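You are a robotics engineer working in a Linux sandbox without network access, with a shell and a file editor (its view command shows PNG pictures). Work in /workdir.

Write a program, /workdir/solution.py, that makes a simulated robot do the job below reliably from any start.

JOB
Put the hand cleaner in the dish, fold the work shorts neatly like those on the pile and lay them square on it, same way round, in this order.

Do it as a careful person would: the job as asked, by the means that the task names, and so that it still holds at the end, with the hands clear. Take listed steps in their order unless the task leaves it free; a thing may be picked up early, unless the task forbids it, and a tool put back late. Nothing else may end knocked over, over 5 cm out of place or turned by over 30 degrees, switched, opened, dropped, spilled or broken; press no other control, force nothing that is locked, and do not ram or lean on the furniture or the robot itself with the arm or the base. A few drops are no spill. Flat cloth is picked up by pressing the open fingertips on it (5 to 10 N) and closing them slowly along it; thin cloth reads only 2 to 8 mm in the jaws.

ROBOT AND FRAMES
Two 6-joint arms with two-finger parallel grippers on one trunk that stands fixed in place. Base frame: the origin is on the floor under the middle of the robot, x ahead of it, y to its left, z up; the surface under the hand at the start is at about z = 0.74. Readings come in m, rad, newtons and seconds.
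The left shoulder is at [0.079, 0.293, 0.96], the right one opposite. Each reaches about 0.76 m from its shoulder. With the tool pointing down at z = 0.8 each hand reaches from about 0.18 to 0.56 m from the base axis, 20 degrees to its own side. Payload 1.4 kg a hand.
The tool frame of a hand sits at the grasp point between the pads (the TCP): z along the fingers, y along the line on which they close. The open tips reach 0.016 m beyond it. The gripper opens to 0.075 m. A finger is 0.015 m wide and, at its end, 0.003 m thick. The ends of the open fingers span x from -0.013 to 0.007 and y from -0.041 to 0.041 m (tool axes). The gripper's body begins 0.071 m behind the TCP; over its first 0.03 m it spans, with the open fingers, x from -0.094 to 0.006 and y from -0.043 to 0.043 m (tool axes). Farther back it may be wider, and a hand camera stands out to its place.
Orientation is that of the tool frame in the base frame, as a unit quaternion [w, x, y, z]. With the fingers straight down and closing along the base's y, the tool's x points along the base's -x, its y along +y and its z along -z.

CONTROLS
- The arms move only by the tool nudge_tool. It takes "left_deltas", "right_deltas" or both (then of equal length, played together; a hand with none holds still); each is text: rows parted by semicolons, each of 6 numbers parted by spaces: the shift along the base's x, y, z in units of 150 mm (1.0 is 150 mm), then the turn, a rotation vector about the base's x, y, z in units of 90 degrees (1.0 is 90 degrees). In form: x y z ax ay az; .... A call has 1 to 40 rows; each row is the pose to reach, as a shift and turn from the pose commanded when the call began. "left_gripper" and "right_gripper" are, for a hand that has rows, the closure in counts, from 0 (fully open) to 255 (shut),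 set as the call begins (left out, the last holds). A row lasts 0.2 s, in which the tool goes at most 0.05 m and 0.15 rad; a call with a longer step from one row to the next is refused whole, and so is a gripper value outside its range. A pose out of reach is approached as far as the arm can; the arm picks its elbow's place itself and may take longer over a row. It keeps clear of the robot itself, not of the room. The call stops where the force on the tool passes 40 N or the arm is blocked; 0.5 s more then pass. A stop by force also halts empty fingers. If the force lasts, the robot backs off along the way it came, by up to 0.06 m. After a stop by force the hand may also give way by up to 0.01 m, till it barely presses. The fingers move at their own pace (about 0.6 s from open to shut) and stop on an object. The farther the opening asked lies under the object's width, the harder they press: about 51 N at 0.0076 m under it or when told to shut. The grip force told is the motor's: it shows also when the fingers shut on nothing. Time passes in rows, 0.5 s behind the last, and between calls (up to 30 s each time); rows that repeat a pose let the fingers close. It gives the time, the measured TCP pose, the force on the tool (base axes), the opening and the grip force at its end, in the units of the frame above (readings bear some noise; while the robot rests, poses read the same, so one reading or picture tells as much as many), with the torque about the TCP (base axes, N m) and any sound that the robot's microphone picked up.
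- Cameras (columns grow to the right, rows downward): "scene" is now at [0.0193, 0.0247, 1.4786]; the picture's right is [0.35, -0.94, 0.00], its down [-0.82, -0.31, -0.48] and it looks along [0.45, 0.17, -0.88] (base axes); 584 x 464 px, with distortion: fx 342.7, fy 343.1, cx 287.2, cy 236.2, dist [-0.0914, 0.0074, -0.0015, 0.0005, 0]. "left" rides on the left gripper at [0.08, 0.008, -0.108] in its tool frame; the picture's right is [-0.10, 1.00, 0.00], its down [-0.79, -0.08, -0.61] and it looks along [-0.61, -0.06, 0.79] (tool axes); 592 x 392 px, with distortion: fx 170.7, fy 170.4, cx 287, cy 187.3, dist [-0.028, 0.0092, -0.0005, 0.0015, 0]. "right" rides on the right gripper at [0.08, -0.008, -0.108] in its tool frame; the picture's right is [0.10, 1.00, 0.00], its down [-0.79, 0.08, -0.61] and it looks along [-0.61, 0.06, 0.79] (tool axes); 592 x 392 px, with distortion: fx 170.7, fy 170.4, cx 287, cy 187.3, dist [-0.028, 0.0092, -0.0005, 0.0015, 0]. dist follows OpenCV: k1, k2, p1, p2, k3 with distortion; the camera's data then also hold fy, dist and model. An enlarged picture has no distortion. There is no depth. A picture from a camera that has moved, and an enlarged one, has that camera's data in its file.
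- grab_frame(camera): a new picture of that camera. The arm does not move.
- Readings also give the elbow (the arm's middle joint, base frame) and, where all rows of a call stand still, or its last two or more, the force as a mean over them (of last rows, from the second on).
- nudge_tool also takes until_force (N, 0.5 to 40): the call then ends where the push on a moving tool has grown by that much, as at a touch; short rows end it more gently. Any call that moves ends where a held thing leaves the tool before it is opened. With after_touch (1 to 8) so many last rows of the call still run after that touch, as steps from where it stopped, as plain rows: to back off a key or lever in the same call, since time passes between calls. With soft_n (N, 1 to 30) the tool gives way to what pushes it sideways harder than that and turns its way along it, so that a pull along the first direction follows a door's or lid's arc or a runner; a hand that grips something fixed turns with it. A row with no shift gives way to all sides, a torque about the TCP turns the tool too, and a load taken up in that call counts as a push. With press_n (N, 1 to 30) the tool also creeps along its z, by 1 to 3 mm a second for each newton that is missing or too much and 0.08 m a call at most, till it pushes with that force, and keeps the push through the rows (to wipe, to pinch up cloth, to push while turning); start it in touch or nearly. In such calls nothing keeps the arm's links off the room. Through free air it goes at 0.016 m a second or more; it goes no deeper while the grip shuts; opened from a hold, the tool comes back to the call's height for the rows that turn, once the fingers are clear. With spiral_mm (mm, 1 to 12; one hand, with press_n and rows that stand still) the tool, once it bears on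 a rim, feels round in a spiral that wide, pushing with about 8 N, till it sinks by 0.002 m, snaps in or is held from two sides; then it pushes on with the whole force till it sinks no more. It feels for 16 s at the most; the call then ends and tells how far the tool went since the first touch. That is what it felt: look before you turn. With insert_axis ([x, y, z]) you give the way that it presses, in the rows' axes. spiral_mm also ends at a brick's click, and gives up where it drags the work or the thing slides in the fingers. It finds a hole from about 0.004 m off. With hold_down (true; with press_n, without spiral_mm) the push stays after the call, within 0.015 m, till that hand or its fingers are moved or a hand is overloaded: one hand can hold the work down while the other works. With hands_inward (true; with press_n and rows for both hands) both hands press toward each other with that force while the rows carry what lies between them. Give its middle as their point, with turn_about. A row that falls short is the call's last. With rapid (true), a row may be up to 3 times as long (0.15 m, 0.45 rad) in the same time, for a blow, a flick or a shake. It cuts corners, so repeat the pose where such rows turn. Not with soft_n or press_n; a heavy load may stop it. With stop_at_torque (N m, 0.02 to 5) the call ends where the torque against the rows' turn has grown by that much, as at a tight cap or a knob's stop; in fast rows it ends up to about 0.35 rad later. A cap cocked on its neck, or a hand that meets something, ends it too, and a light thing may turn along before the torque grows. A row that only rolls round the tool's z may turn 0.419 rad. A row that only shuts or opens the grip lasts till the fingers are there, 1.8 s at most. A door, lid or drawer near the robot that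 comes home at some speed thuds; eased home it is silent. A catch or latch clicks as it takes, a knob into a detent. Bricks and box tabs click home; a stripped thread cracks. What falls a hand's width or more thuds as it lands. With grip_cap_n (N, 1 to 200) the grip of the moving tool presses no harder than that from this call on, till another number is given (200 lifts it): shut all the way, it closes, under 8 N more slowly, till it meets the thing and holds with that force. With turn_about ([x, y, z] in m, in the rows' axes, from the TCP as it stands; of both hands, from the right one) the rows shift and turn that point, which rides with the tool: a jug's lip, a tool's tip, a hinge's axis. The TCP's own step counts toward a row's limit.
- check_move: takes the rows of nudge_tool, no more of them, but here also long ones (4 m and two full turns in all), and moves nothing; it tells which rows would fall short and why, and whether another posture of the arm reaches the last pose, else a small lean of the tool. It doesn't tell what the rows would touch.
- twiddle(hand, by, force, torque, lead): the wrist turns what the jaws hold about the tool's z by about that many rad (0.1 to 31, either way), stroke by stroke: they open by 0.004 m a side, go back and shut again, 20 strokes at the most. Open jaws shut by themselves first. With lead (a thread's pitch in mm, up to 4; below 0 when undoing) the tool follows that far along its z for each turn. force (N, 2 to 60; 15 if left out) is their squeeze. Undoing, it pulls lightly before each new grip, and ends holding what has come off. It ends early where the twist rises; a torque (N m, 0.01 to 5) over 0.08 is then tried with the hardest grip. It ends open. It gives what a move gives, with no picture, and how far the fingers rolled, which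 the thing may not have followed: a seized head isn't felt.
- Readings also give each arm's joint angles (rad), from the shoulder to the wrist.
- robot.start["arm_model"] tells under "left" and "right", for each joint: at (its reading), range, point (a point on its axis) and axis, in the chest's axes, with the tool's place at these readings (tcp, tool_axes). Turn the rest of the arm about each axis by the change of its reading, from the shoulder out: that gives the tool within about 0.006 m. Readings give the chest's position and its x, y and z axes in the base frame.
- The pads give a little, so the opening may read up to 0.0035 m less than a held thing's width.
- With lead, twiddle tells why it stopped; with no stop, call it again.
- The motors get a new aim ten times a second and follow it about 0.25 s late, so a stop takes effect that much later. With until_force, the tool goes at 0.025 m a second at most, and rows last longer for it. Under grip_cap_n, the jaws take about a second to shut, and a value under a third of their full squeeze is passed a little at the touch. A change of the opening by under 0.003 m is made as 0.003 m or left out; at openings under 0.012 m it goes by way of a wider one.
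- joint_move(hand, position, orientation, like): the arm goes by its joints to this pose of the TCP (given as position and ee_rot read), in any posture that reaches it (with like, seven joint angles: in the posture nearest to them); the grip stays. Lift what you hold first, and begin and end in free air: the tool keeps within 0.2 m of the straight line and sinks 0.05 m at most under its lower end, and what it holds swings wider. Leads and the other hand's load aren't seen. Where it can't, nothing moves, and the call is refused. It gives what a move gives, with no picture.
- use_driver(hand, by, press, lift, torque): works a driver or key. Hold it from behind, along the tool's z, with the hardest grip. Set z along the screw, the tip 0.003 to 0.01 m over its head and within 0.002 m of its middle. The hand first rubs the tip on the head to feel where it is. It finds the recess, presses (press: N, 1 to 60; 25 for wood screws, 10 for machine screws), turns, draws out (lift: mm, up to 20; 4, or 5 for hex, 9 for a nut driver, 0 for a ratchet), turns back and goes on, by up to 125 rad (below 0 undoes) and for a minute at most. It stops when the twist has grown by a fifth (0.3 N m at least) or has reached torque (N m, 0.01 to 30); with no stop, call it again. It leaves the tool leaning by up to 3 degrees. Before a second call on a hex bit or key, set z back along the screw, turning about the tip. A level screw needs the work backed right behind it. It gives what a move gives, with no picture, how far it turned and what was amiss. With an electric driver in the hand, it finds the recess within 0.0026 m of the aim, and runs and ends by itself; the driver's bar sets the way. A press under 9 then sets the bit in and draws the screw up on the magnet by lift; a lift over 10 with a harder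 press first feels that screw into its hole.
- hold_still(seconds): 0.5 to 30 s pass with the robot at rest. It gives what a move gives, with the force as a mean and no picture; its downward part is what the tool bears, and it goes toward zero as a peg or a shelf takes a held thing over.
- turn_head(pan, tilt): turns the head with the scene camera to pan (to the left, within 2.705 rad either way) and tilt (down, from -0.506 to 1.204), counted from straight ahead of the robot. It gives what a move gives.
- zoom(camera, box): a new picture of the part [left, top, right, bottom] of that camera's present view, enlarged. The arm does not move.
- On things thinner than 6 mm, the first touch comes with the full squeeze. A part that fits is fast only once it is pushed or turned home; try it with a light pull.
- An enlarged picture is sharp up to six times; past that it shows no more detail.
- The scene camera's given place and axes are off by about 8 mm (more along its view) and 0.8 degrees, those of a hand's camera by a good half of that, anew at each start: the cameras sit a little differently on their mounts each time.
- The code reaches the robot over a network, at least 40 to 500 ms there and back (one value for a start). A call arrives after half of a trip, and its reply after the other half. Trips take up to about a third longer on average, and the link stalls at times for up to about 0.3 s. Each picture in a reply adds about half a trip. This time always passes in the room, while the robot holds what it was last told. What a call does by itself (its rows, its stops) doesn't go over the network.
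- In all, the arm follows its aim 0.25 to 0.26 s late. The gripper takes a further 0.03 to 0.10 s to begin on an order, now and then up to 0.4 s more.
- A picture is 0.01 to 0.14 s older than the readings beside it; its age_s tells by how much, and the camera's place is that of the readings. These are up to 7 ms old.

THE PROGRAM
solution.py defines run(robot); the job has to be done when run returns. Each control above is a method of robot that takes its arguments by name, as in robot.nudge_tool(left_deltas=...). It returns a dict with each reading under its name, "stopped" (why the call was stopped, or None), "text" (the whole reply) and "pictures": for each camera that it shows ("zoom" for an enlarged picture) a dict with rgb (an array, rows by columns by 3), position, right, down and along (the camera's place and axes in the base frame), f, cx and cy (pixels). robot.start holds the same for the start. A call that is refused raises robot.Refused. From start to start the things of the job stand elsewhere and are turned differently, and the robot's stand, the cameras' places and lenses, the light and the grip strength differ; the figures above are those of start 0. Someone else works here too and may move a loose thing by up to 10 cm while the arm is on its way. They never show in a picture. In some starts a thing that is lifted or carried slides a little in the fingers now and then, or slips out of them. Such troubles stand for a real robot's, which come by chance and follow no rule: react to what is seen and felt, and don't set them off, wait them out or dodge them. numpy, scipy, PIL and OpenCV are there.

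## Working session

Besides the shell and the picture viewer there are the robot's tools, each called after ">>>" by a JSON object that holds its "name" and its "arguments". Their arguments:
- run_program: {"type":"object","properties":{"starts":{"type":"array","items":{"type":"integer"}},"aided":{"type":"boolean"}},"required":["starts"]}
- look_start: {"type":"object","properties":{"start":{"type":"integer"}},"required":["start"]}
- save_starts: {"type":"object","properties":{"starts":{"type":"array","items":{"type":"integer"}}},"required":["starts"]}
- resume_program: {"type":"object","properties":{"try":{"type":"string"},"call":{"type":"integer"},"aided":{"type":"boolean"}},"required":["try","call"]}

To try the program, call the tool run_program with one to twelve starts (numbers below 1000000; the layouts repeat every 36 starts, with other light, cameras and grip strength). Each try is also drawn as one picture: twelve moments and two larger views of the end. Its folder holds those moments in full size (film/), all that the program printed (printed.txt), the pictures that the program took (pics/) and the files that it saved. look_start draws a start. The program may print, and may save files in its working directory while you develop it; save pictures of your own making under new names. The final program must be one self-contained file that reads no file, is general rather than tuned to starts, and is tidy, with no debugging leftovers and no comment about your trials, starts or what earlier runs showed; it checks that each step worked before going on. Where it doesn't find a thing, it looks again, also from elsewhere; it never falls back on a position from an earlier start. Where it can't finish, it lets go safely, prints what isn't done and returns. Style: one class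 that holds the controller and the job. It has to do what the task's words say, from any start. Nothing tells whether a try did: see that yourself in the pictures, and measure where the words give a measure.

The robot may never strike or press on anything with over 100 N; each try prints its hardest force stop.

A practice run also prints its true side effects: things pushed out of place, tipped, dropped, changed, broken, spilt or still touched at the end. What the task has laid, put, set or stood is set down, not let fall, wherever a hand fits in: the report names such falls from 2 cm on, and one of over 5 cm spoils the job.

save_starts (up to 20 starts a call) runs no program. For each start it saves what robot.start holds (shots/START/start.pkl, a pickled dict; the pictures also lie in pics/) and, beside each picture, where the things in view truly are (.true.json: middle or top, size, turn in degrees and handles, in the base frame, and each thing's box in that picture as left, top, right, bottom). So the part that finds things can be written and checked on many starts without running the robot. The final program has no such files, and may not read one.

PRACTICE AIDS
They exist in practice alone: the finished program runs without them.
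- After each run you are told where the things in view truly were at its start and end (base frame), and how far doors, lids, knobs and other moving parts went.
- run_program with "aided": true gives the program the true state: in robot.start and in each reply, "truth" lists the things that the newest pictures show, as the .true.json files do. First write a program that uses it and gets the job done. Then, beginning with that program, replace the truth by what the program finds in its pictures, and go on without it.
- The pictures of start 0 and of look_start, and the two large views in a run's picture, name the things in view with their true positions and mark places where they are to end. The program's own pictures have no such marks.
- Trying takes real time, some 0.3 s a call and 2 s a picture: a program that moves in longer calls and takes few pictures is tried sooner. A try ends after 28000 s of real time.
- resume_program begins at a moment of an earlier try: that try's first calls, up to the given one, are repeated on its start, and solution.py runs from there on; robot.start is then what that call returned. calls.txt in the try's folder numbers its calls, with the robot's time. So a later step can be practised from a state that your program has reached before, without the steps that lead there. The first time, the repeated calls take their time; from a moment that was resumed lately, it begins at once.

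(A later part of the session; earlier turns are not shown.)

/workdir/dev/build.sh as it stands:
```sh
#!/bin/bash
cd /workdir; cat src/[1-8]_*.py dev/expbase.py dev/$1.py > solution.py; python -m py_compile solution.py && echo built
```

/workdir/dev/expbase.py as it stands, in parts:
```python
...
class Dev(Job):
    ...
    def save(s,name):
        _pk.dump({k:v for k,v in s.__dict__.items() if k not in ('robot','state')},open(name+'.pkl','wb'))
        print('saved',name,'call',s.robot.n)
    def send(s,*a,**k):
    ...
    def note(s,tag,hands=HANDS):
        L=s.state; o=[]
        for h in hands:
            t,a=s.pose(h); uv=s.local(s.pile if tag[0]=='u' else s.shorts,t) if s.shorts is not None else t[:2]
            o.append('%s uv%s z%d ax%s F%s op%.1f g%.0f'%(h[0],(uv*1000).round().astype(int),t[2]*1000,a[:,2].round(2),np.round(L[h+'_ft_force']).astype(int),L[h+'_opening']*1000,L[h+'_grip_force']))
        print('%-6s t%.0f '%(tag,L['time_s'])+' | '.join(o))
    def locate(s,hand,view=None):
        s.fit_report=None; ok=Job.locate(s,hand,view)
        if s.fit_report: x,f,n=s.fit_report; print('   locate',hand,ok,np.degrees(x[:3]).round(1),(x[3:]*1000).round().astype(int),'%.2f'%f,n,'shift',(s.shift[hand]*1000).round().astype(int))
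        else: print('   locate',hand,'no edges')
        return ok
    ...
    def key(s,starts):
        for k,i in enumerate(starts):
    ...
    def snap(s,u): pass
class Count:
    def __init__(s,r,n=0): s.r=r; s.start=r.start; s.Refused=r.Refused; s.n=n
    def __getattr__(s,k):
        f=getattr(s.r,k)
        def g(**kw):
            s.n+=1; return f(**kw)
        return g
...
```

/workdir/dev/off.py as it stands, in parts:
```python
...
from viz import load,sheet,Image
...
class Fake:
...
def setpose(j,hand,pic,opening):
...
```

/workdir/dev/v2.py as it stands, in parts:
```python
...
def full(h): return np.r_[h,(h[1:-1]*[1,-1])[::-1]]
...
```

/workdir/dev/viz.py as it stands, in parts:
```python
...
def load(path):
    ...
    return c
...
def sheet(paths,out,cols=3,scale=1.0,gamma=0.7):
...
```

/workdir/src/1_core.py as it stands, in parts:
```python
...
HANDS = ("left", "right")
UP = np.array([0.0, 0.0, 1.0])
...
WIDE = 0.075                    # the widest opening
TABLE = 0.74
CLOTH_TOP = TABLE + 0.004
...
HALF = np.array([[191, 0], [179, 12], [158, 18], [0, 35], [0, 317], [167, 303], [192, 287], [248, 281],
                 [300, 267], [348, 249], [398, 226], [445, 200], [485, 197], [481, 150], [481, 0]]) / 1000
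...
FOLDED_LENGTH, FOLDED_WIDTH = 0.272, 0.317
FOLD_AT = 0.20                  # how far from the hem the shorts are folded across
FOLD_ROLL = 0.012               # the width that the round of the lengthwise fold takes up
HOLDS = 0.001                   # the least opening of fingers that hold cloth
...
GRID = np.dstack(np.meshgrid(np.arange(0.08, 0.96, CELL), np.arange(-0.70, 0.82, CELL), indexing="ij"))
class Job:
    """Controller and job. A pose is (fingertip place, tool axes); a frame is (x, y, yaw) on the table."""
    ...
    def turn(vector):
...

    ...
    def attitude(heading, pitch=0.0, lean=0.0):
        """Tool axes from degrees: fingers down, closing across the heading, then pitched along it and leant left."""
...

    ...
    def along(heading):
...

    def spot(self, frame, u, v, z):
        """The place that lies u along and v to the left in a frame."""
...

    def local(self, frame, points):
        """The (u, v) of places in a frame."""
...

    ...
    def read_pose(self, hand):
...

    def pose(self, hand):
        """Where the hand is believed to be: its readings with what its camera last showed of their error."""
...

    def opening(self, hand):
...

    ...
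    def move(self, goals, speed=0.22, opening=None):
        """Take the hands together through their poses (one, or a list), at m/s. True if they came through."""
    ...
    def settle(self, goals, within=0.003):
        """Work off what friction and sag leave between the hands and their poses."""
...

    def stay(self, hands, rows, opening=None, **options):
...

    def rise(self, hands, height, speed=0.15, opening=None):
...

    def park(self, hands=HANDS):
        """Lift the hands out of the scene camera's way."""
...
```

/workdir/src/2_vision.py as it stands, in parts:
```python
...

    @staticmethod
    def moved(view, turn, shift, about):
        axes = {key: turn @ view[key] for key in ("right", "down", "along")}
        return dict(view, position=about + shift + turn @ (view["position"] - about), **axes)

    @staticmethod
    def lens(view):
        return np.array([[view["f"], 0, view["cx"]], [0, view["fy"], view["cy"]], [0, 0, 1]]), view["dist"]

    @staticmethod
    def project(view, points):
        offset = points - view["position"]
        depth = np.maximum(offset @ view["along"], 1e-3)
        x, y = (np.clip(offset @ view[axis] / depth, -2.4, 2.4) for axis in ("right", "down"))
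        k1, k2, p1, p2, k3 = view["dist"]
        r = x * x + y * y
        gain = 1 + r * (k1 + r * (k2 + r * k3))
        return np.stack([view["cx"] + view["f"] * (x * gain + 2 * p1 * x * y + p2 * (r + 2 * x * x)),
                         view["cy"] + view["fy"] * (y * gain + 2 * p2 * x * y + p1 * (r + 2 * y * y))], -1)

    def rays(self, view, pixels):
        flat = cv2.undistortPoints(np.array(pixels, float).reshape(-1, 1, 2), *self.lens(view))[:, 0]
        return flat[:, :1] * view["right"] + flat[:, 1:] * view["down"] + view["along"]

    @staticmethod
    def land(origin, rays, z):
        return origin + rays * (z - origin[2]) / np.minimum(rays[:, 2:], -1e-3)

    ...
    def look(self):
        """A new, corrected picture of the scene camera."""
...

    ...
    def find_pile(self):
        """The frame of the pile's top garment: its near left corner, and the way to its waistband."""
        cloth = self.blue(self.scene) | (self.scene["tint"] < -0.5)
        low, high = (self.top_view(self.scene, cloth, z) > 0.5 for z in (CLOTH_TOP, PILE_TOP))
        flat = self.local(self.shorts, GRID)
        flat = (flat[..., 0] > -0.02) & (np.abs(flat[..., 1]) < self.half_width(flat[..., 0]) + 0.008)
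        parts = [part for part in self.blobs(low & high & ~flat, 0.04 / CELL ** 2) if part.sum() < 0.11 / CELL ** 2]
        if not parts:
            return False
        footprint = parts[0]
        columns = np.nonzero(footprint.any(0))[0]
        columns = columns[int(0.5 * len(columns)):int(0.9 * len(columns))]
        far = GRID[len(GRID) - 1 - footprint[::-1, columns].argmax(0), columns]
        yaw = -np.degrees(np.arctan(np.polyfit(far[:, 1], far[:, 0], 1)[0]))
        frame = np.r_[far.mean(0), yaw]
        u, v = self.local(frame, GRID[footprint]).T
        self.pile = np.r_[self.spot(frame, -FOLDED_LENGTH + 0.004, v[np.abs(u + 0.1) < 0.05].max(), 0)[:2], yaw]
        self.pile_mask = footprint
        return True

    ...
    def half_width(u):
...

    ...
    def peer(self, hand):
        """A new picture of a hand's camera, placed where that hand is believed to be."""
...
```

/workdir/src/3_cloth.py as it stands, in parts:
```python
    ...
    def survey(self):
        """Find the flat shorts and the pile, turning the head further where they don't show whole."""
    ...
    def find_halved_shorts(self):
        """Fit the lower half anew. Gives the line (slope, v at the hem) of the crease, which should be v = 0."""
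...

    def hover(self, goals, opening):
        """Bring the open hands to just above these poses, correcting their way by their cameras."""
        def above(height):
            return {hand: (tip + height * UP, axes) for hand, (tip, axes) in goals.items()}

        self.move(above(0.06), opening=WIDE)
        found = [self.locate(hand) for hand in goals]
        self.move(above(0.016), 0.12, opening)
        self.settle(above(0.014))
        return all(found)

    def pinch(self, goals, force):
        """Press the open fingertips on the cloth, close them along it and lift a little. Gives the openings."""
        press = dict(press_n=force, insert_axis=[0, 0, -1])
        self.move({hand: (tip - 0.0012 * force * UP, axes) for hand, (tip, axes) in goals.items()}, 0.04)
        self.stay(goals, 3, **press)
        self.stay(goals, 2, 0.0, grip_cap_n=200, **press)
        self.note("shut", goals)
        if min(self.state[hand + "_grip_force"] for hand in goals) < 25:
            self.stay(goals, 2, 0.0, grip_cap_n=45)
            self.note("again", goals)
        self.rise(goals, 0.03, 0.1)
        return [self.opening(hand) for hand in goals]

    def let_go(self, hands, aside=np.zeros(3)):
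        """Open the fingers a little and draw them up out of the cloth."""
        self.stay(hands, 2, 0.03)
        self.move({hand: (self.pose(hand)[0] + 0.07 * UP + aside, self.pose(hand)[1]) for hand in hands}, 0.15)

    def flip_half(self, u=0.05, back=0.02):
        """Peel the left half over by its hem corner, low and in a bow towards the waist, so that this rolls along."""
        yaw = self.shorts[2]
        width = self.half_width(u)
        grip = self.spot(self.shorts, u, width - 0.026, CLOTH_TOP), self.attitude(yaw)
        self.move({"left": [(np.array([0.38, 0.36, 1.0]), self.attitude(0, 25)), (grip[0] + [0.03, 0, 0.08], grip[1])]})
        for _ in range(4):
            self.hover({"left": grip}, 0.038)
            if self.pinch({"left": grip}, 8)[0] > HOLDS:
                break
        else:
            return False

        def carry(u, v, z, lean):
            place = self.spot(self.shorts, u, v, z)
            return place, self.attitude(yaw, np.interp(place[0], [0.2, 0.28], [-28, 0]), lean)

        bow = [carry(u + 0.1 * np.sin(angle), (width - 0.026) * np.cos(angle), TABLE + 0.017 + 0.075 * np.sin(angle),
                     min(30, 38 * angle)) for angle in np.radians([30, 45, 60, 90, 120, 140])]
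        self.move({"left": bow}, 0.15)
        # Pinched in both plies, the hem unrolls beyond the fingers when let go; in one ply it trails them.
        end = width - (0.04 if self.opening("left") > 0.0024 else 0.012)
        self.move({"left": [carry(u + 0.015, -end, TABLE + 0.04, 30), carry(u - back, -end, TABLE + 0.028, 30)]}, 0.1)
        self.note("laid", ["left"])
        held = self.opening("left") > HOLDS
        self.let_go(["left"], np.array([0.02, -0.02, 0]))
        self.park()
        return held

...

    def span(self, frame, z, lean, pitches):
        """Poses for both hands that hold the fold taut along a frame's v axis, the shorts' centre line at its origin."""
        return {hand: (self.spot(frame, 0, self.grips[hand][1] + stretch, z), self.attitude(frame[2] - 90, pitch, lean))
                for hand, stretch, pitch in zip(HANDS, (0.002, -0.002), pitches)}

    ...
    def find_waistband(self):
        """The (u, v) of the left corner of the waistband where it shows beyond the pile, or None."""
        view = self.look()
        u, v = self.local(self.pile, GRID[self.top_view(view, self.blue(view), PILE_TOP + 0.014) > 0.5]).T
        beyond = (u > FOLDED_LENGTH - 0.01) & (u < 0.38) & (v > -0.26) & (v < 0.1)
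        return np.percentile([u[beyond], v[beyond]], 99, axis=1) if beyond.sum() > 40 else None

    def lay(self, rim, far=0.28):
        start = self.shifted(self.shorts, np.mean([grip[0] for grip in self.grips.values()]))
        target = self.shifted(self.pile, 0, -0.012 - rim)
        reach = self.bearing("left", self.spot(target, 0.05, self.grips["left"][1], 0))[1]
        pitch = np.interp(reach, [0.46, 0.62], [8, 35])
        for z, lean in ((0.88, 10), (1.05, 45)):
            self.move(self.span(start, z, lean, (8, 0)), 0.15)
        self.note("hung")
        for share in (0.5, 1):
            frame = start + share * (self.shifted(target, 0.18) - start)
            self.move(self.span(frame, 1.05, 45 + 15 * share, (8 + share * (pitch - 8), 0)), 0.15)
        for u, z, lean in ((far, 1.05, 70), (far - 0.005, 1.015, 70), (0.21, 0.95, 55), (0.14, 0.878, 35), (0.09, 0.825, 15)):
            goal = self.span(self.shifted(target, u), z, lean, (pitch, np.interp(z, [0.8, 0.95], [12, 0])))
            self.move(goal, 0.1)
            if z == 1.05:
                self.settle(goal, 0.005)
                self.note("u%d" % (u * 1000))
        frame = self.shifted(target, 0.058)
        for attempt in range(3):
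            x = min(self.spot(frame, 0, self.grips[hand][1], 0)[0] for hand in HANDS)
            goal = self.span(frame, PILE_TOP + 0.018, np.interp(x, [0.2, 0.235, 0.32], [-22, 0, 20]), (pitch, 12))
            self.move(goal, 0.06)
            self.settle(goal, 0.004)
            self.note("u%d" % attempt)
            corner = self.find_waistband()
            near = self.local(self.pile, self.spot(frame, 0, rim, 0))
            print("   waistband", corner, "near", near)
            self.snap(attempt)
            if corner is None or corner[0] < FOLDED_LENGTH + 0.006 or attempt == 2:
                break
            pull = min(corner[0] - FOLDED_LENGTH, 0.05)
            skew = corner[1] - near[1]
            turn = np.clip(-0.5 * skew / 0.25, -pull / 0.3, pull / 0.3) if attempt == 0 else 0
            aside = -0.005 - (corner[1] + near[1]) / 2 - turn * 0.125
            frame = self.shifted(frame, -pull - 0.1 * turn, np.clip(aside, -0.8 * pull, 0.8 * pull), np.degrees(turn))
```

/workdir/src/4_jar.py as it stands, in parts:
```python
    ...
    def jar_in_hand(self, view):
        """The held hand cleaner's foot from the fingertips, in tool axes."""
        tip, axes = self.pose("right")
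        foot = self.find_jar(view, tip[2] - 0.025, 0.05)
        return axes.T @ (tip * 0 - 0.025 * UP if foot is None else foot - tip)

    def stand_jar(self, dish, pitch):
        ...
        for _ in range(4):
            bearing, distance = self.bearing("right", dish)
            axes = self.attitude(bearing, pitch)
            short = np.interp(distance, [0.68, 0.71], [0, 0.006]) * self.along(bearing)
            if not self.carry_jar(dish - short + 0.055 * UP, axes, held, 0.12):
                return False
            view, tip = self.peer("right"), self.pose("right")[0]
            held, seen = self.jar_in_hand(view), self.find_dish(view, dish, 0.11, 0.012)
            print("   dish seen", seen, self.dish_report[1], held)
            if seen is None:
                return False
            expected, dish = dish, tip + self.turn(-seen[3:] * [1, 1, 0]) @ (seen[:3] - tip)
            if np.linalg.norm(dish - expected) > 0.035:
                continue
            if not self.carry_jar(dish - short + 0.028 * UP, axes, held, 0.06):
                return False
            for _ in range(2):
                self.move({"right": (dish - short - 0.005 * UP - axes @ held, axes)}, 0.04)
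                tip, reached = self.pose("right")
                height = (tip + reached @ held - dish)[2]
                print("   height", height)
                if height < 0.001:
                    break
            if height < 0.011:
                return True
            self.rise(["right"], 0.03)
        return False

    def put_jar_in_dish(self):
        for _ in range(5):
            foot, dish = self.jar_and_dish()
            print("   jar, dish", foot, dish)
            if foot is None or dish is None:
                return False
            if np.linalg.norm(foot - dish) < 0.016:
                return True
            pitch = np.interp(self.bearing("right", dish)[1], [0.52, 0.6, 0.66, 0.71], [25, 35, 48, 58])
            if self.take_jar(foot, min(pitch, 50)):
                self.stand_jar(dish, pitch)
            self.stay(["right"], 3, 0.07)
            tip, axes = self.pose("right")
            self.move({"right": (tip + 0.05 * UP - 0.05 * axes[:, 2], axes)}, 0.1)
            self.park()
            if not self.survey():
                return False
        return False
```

View /workdir/pics/a.png

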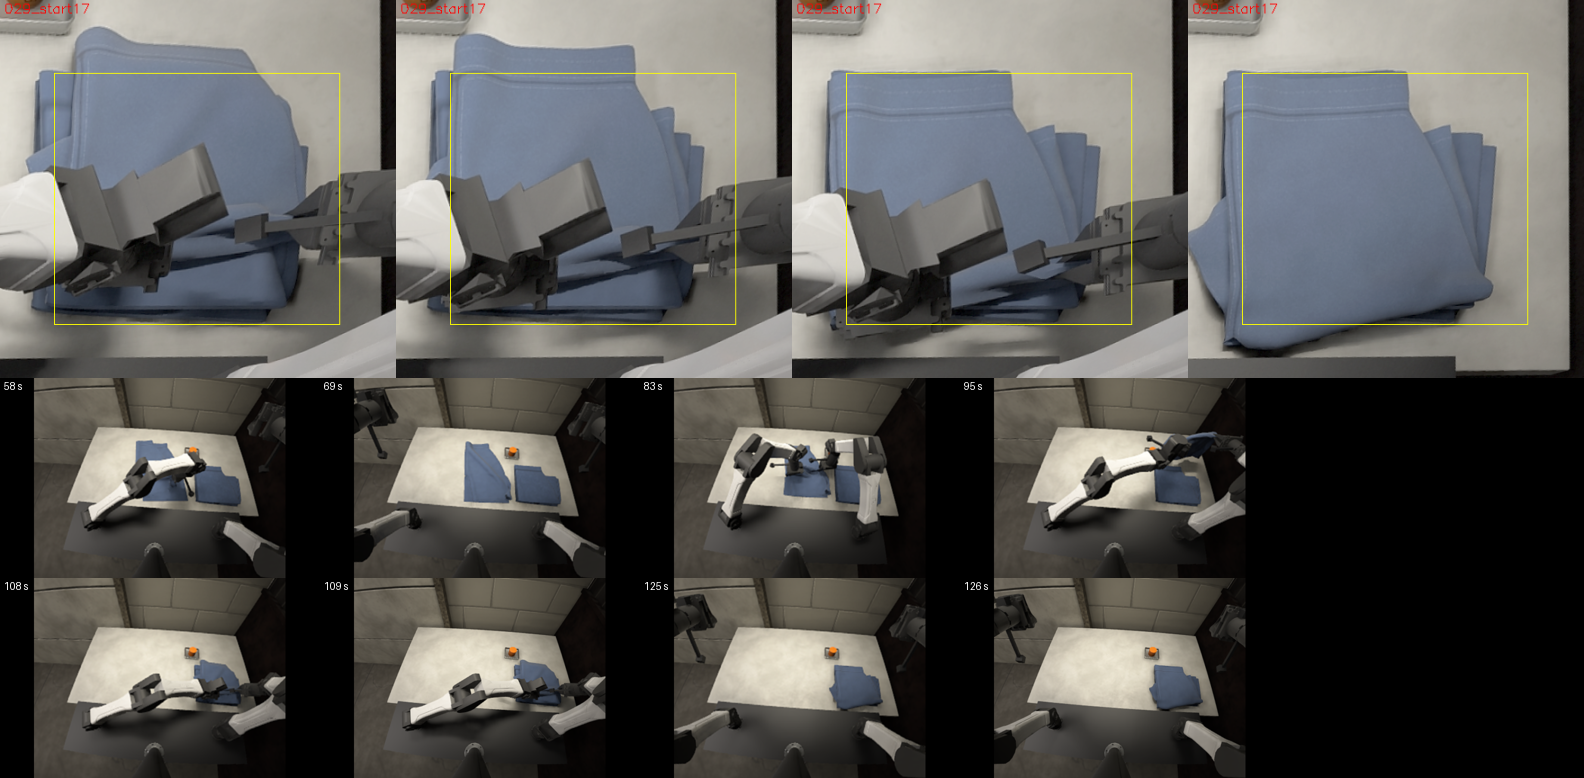

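```bash
cd /workdir/dev; ls ../runs/029_start17/pics/*.png | xargs -n1 basename | tr '\n' ' '; cat > t9.py <<'E'
from off import *
from viz import top
import re
d=sys.argv[1]; st=int(re.search(r'start(\d+)',d).group(1)); d='/workdir/runs/'+d
j=Job(Fake(st)); j.__dict__.update(pickle.load(open(d+'/'+sys.argv[2]+'.pkl','rb')))
ims=[]
for hand,name in zip(HANDS,sys.argv[3:5]):
    pic=load(d+'/pics/'+name+'_'+hand); setpose(j,hand,pic,0.075)
    j.shift[hand]=np.zeros(3); j.skew[hand]=np.eye(3)
    t=time.time(); ok=j.locate(hand); x,share,n=j.fit_report; print(hand,ok,np.degrees(x[:3]).round(1),(x[3:]*1000).round(),share,time.time()-t)
    if not ok:
        j.shift[hand]=x[3:]; j.skew[hand]=j.read_pose(hand)[1].T@j.turn(x[:3])@j.read_pose(hand)[1]
    v=j.peer(hand); im=(255*(v['rgb']/255.)**0.7).astype(np.uint8)
    for f,lv in j.landmarks:
        P=GRID[np.abs(f)<0.0011]
        for z,c in zip(lv,((255,0,0),(255,255,0))):
            Q=np.c_[P,np.full(len(P),z)]; Q=Q[(Q-v['position'])@v['along']>0.03]
            for u,w in j.project(v,Q)[::2].round().astype(int):
                if 0<=u<592 and 0<=w<392: im[w,u]=c
    ims.append(im)
sheet(ims,'/workdir/pics/a.png',2,1.4)
E
python t9.py 029_start17 held $(ls ../runs/029_start17/pics/*left.png | tail -1 | xargs basename | cut -c1-3) $(ls ../runs/029_start17/pics/*right.png | tail -1 | xargs basename | cut -c1-3)
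```

```text
056_zoom.png 058_scene.png 062_left.png 063_right.png 090_scene.png 091_zoom.png 092_scene.png 095_scene.png 096_zoom.png 102_scene.png 103_zoom.png 109_scene.png 110_zoom.png left True [-1.8 -1.8  2. ] [8. 5. 5.] 0.8247011952191236 0.24277901649475098
right False [ 3.5  2.6 -1.7] [10.  0.  0.] 0.658703071672355 0.3536529541015625
```

View /workdir/pics/a.png

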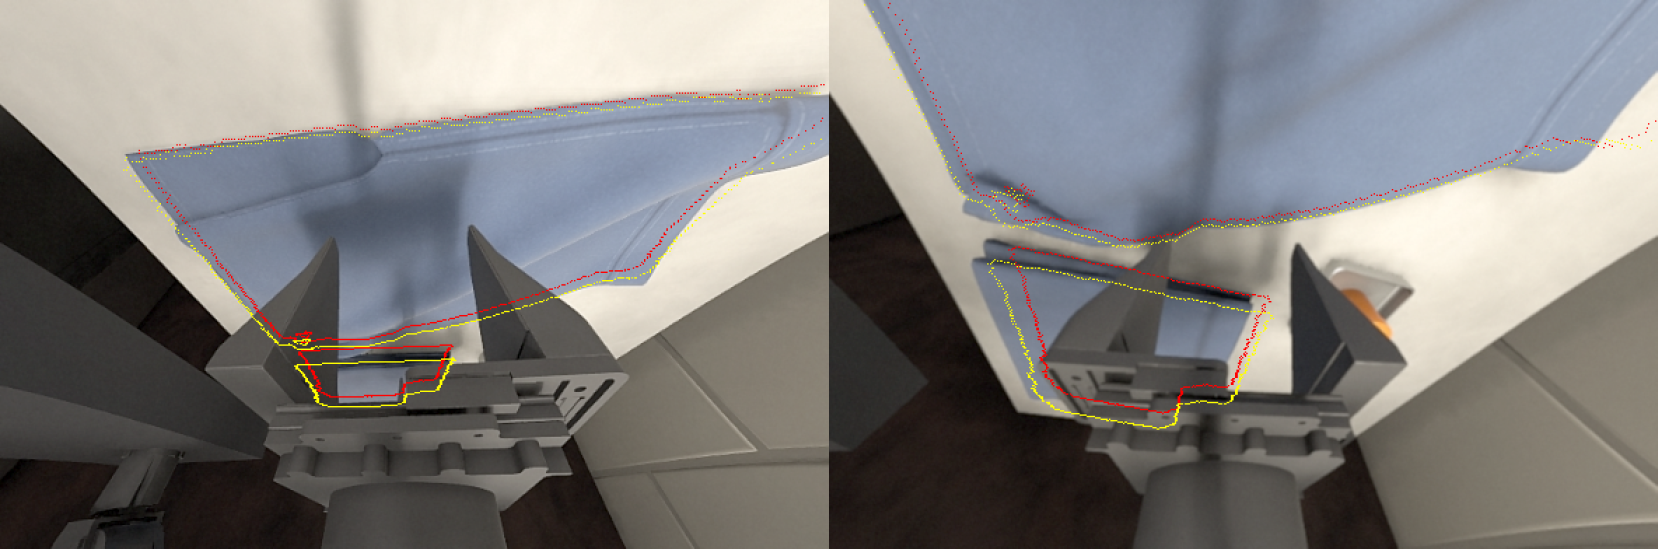

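View /workdir/runs/029_start17/pics/056_zoom.png

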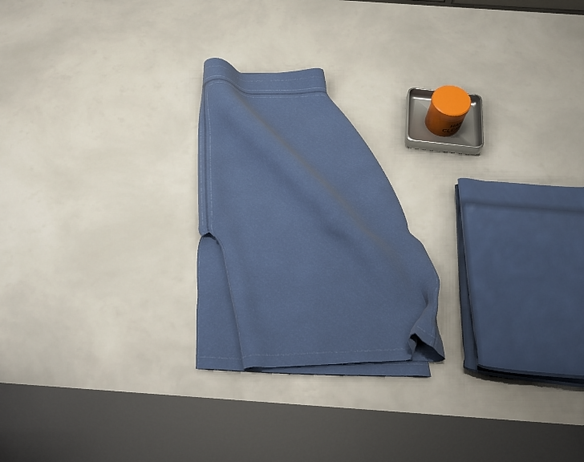

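```bash
cd /workdir; python - <<'E'
s=open('src/3_cloth.py').read()
a=s.index('    def hover'); b=s.index('    def pinch')
s=s[:a]+'''    @staticmethod
    def above(goals, height):
        return {hand: (tip + height * UP, axes) for hand, (tip, axes) in goals.items()}

    def approach(self, goals):
        """Bring the open hands from their parking places to above these poses."""
        paths = {}
        for hand, (tip, axes) in goals.items():
            side = 1 if hand == "left" else -1
            paths[hand] = [(tip + [0.03, 0.02 * side, 0.13], axes), (tip + 0.06 * UP, axes)]
            if self.pose(hand)[0][2] > 1.1:
                paths[hand].insert(0, (np.array([0.38, 0.32 * side, 1.0]), self.attitude(0, 25)))
        self.move(paths, opening=WIDE)

    def gauge(self, goals):
        """The errors of the hands' readings at these poses, as their cameras show them over the flat shorts."""
        self.approach(goals)
        for hand in goals:
            self.locate(hand)
        self.rise(goals, 0.06)
        return {hand: (self.shift[hand], self.skew[hand]) for hand in goals}

    def recall(self, errors):
        for hand, (shift, skew) in errors.items():
            self.shift[hand], self.skew[hand] = shift, skew

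'''+s[b:]
a=s.index('    def pinch'); b=s.index('    def let_go')
s=s[:a]+'''    def pinch(self, goals, opening, force):
        """Press the open fingertips on the cloth and close them along it. Gives the openings."""
        press = dict(press_n=force, insert_axis=[0, 0, -1])
        self.move(self.above(goals, 0.016), 0.12, opening)
        self.settle(self.above(goals, 0.014))
        self.note("hover", goals)
        self.grips = {hand: self.local(self.shorts, self.pose(hand)[0]) for hand in goals}
        self.move(self.above(goals, -0.0012 * force), 0.04)
        self.stay(goals, 3, **press)
        self.stay(goals, 2, 0.0, grip_cap_n=200, **press)
        if min(self.state[hand + "_grip_force"] for hand in goals) < 25:
            self.stay(goals, 2, 0.0, grip_cap_n=45)
        self.rise(goals, 0.03, 0.1)
        self.note("pinch", goals)
        return [self.opening(hand) for hand in goals]

'''+s[b:]
a=s.index('    def flip_half'); b=s.index('    def span')
s=s[:a]+'''    def flip_half(self, opening=0.038, margin=0.007, force=8, u=0.05, back=0.02, extra=0.005):
        """Peel the left half over by its hem corner, low and in a bow towards the waist, so that this rolls along."""
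        yaw = self.shorts[2]
        middle = self.half_width(u) - margin - opening / 2
        end = middle - opening / 2 + extra

        def carry(u, v, z, lean):
            place = self.spot(self.shorts, u, v, z)
            return place, self.attitude(yaw, np.interp(place[0], [0.2, 0.28], [-28, 0]), lean)

        over = self.gauge({"left": carry(0.1, -end, CLOTH_TOP + 0.01, 30)})
        self.recall({"right": (self.shift["left"], self.skew["right"])})
        self.across = self.gauge(self.fold_grips())
        self.park(["right"])
        grip = {"left": (self.spot(self.shorts, u, middle, CLOTH_TOP), self.attitude(yaw))}
        for _ in range(4):
            self.approach(grip)
            self.locate("left")
            if self.pinch(grip, opening, force)[0] > HOLDS:
                break
        else:
            return False
        bow = [carry(u + 0.1 * np.sin(angle), middle * np.cos(angle), TABLE + 0.017 + 0.075 * np.sin(angle),
                     min(30, 38 * angle)) for angle in np.radians([30, 45, 60, 90, 120, 140])]
        self.move({"left": bow}, 0.15)
        self.recall(over)
        last = carry(u - back, -end, TABLE + 0.028, 30)
        self.move({"left": [carry(u + 0.015, -end, TABLE + 0.04, 30), last]}, 0.1)
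        self.settle({"left": last}, 0.005)
        self.note("laid", ["left"])
        self.snap("flip")
        held = self.opening("left") > HOLDS
        self.let_go(["left"], np.array([0.02, -0.02, 0]))
        self.park()
        return held

    def fold_grips(self):
        """The poses in which the hands pinch the halved shorts where they are to be folded across."""
        return {hand: (self.spot(self.shorts, FOLD_AT, v, CLOTH_TOP + 0.006), self.attitude(self.shorts[2] - 90, pitch))
                for hand, v, pitch in (("left", -0.04, 8), ("right", -0.26, 0))}

    def take_up(self, opening=WIDE, force=12):
        self.recall(self.across)
        self.approach(self.fold_grips())
        self.snap("across")
        return self.pinch(self.fold_grips(), opening, force)

'''+s[b:]
s=s.replace("PILE_TOP + 0.014) > 0.5]).T","PILE_TOP + 0.023) > 0.5]).T").replace("(u > FOLDED_LENGTH - 0.01)","(u > FOLDED_LENGTH - 0.014)")
s=s.replace("for attempt in range(3):","for attempt in range(5):").replace("attempt == 2","attempt == 4").replace("FOLDED_LENGTH + 0.006","FOLDED_LENGTH + 0.004")
s=s.replace("pull = min(corner[0] - FOLDED_LENGTH, 0.05)","pull = min(corner[0] - FOLDED_LENGTH + 0.002, 0.025)")
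s=s.replace('''            turn = np.clip(-0.5 * skew / 0.25, -pull / 0.3, pull / 0.3) if attempt == 0 else 0
''','''            turn = np.clip(-0.5 * skew / 0.25, -pull / 0.3, pull / 0.3) if attempt == 0 else 0
''')
s=s.replace('''            self.note("u%d" % attempt)
''','').replace('''print("   waistband", corner, "near", near)''','''print("   waistband", corner, "near", near, self.local(self.pile, np.array([self.pose(h)[0] for h in HANDS])).ravel())''').replace('''        self.note("hung")
''','').replace('''                self.note("u%d" % (u * 1000))
''','')
open('src/3_cloth.py','w').write(s)
s=open('src/4_jar.py').read()
s=s.replace('''            print("   dish seen", seen, self.dish_report[1], held)
''','').replace('''                print("   height", height)
''','').replace('''            print("   jar, dish", foot, dish)
''','').replace("axes.T @ (tip * 0 - 0.025 * UP if foot is None else foot - tip)","axes.T @ (-0.025 * UP if foot is None else foot - tip)")
open('src/4_jar.py','w').write(s)
s=open('src/2_vision.py').read()
s=s.replace("footprint = parts[0]\n","footprint = ndimage.binary_fill_holes(parts[0])\n")
open('src/2_vision.py','w').write(s)
s=open('dev/expbase.py').read()
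s=s.replace("class Count:",'''    def layout(s):
        return s.key(range(36))
    def variant(s,tag):
        import os
        for k in range(999):
            try: os.makedirs('/workdir/dev/count/%s/%d'%(tag,k)); return k
            except FileExistsError: pass
class Count:''')
s=s.replace("o.append('%s uv%s z%d ax%s F%s op%.1f g%.0f'%(h[0],(uv*1000).round().astype(int),t[2]*1000,a[:,2].round(2),np.round(L[h+'_ft_force']).astype(int),L[h+'_opening']*1000,L[h+'_grip_force']))",
 "o.append('%s %d %d z%d op%.1f'%(h[0],*(uv*1000).round(),t[2]*1000,L[h+'_opening']*1000))")
s=s.replace("print('   locate',hand,ok,np.degrees(x[:3]).round(1),(x[3:]*1000).round().astype(int),'%.2f'%f,n,'shift',(s.shift[hand]*1000).round().astype(int))","print(' loc',hand[0],'%.2f'%f,(s.shift[hand]*1000).round().astype(int),end='' if ok else ' FAILED')")
s=s.replace("print('saved',name,'call',s.robot.n)","print(' saved',name,s.robot.n)")
open('dev/expbase.py','w').write(s)
E
python - <<'E'
import pickle,numpy as np
P=np.array([np.r_[pickle.load(open('/workdir/shots/%d/start.pkl'%i,'rb'))['left_position'],pickle.load(open('/workdir/shots/%d/start.pkl'%i,'rb'))['right_position']] for i in range(36)])
D=np.abs(P[:,None,:3]-P[None,:,:3]).max(2)+np.eye(36); print(D.min(), (D<0.002).sum())
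print(P[:6].round(3))
E
ls shots
```

```text
0.000500000000000056 6
[[ 0.349  0.185  0.952  0.325 -0.076  0.952]
 [ 0.284  0.174  0.998  0.266 -0.061  1.006]
 [ 0.312  0.114  0.976  0.295 -0.156  0.976]
 [ 0.352  0.182  0.953  0.299 -0.148  1.024]
 [ 0.378  0.206  0.952  0.327 -0.073  0.952]
 [ 0.356  0.167  0.953  0.342 -0.196  0.952]]
0
1
10
11
12
13
14
15
16
17
18
19
2
20
21
22
23
24
25
26
27
28
29
3
30
31
32
33
34
35
4
5
6
7
8
9
```

```bash
cd /workdir; cat > dev/expbase.py <<'E'


import pickle as _pk, json as _js, os as _os
def _I(a): return ' '.join('%d'%v for v in np.round(np.ravel(a)*1000))
class Dev(Job):
    def __init__(s, robot, load=None):
        if load:
            s.__dict__.update(_pk.load(open(load,'rb'))); s.robot=robot; s.state=robot.start
        else:
            Job.__init__(s, robot); s.truths()
    def truths(s):
        T=s.robot.start.get('truth',[]); c=[t for t in T if 'own_corners' in t]
        def far(i):
            U=_js.load(open('/workdir/shots/%d/pics/000_scene.true.json'%i))['things']; D={t['name']:t for t in U if 'centre' in t and not t['name'].startswith('folded')}
            p=_pk.load(open('/workdir/shots/%d/start.pkl'%i,'rb'))
            return sum(np.abs(np.array(t['centre'])-D[t['name']]['centre']).sum() for t in T if t['name'] in D and 'centre' in t)+0.1*np.abs(np.array(p['left_position'])-s.robot.start['left_position']).sum()+0.1*np.abs(np.array(p['right_position'])-s.robot.start['right_position']).sum()
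        s.layout=min(range(36),key=far); U=_js.load(open('/workdir/shots/%d/pics/000_scene.true.json'%s.layout))['things']
        C=np.array([t for t in U if 'own_corners' in t][0]['own_corners'])[:,:2]; h=(C[0]+C[1])/2; w=(C[2]+C[3])/2; s.tf=np.r_[h,np.degrees(np.arctan2(*(w-h)[::-1]))]
        pl=max([t for t in U if t['name'].startswith('folded')],key=lambda t:t['centre'][2]); f=np.r_[pl['centre'][:2],pl['yaw']+90]; s.pf=np.r_[s.spot(f,-0.139,0.158,0)[:2],f[2]]
    def save(s,name):
        _pk.dump({k:v for k,v in s.__dict__.items() if k not in ('robot','state')},open(name+'.pkl','wb'))
        print(' saved',name,s.robot.n)
    def send(s,*a,**k):
        Job.send(s,*a,**k)
        for l in s.state['text'].split('\n'):
            if not l.startswith(('time_s','left_','right_','chest','head pan','left joints','right joints','hardest press','stops so far')): print(' !',s.robot.n,l[:120])
    def note(s,tag,hands=HANDS):
        print(' %s '%tag+' | '.join('%s z%d op%.1f'%(_I(s.local(s.pile if tag[0]=='u' else s.shorts,s.pose(h)[0])),s.pose(h)[0][2]*1000,s.opening(h)*1000) for h in hands),end=';')
    def locate(s,hand,view=None):
        s.fit_report=None; ok=Job.locate(s,hand,view)
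        if s.fit_report: print(' loc',hand[0],'%.2f'%s.fit_report[1],_I(s.shift[hand]),end=';' if ok else ' FAILED;')
        else: print(' loc',hand,'no edges')
        return ok
    def corners(s,r):
        c=[t for t in r.get('truth',[]) if 'own_corners' in t]
        return (np.array(c[0]['own_corners']+[c[0]['neck']]),c[0]) if c else (None,None)
    def halved(s):
        """truth of the top half in the lower half's frame, and that frame against the one seen"""
        P,t=s.corners(s.zoom())
        if P is None: return
        way=P[2,:2]-P[1,:2]; yaw=np.degrees(np.arctan2(way[1],way[0])-np.arctan2(0.120,0.485)); f=np.r_[s.spot(np.r_[P[1,:2],yaw],0,0.317,0)[:2],yaw]
        L=s.local(f,P); print('\n HALF hem',_I(L[0]-L[1]),'waist',_I(L[3]-L[2]),'top',t['top_z'],'slid',_I(s.local(s.tf,f)),'%.1f'%(yaw-s.tf[2]),'seen yaw err %.1f'%(s.shorts[2]-yaw),end=';')
    def zoom(s,frame=None,u=0.24,v=-0.15,r=0.34):
        c=s.spot(s.shorts if frame is None else frame,u,v,0.75); p=s.project(s.scene,c+r*np.array([[0.8,1,0],[0.8,-1,0],[-0.8,1,0],[-0.8,-1,0]]))
        lo,hi=np.maximum(p.min(0),0),np.minimum(p.max(0),[583,463])
        return s.robot.zoom(camera='scene',box=[int(lo[0]),int(lo[1]),int(hi[0]),int(hi[1])])
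    def result(s):
        P,t=s.corners(s.zoom(s.pile,0.15,-0.16,0.28))
        if P is not None:
            L=s.local(s.pf,P); print(' RESULT hems',_I(L[0]),'/',_I(L[1]),'waists',_I(L[3]),'/',_I(L[2]),'neck',_I(L[4]),'top',t['top_z'])
    def snap(s,u): pass
    def variant(s,tag):
        for k in range(999):
            try: _os.makedirs('/workdir/dev/count/%s/%d'%(tag,k)); return k
            except FileExistsError: pass
class Count:
    def __init__(s,r,n=0): s.r=r; s.start=r.start; s.Refused=r.Refused; s.n=n
    def __getattr__(s,k):
        f=getattr(s.r,k)
        def g(**kw):
            s.n+=1; return f(**kw)
        return g
np.set_printoptions(precision=3,suppress=True)
E
cat > dev/e6.py <<'E'
class D(Dev):
    def snap(s,u):
        if u=='flip': s.peer('left'); s.look()
def run(robot):
    s=D(Count(robot)); s.survey()
    V=[(0.055,0.010,12),(0.075,0.010,12),(0.05,-0.01,10),(0.055,0.010,12),(0.075,0.010,12),(0.05,-0.01,10)][s.variant('a')%6]
    print('layout',s.layout,V,'jar',s.put_jar_in_dish(),end=''); s.save('jar')
    s.flip_half(*V); c=s.find_halved_shorts(); s.halved(); print(' crease',_I(np.polyval(c,[0.2,0.48])),end=''); s.save('half')
    s.take_up(); s.save('held'); s.lay(np.polyval(c,FOLD_AT)-FOLD_ROLL)
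    s.stay(HANDS,2,0.03); s.rise(HANDS,0.08)
    s.move({'left':(np.array([0.38,0.1,0.95]),s.attitude(-50,20)),'right':(s.pose('right')[0]+[0.1,0.03,0.08],s.attitude(-45,10))}); s.park(); s.result()
E
dev/build.sh e6
```

```text
built
```

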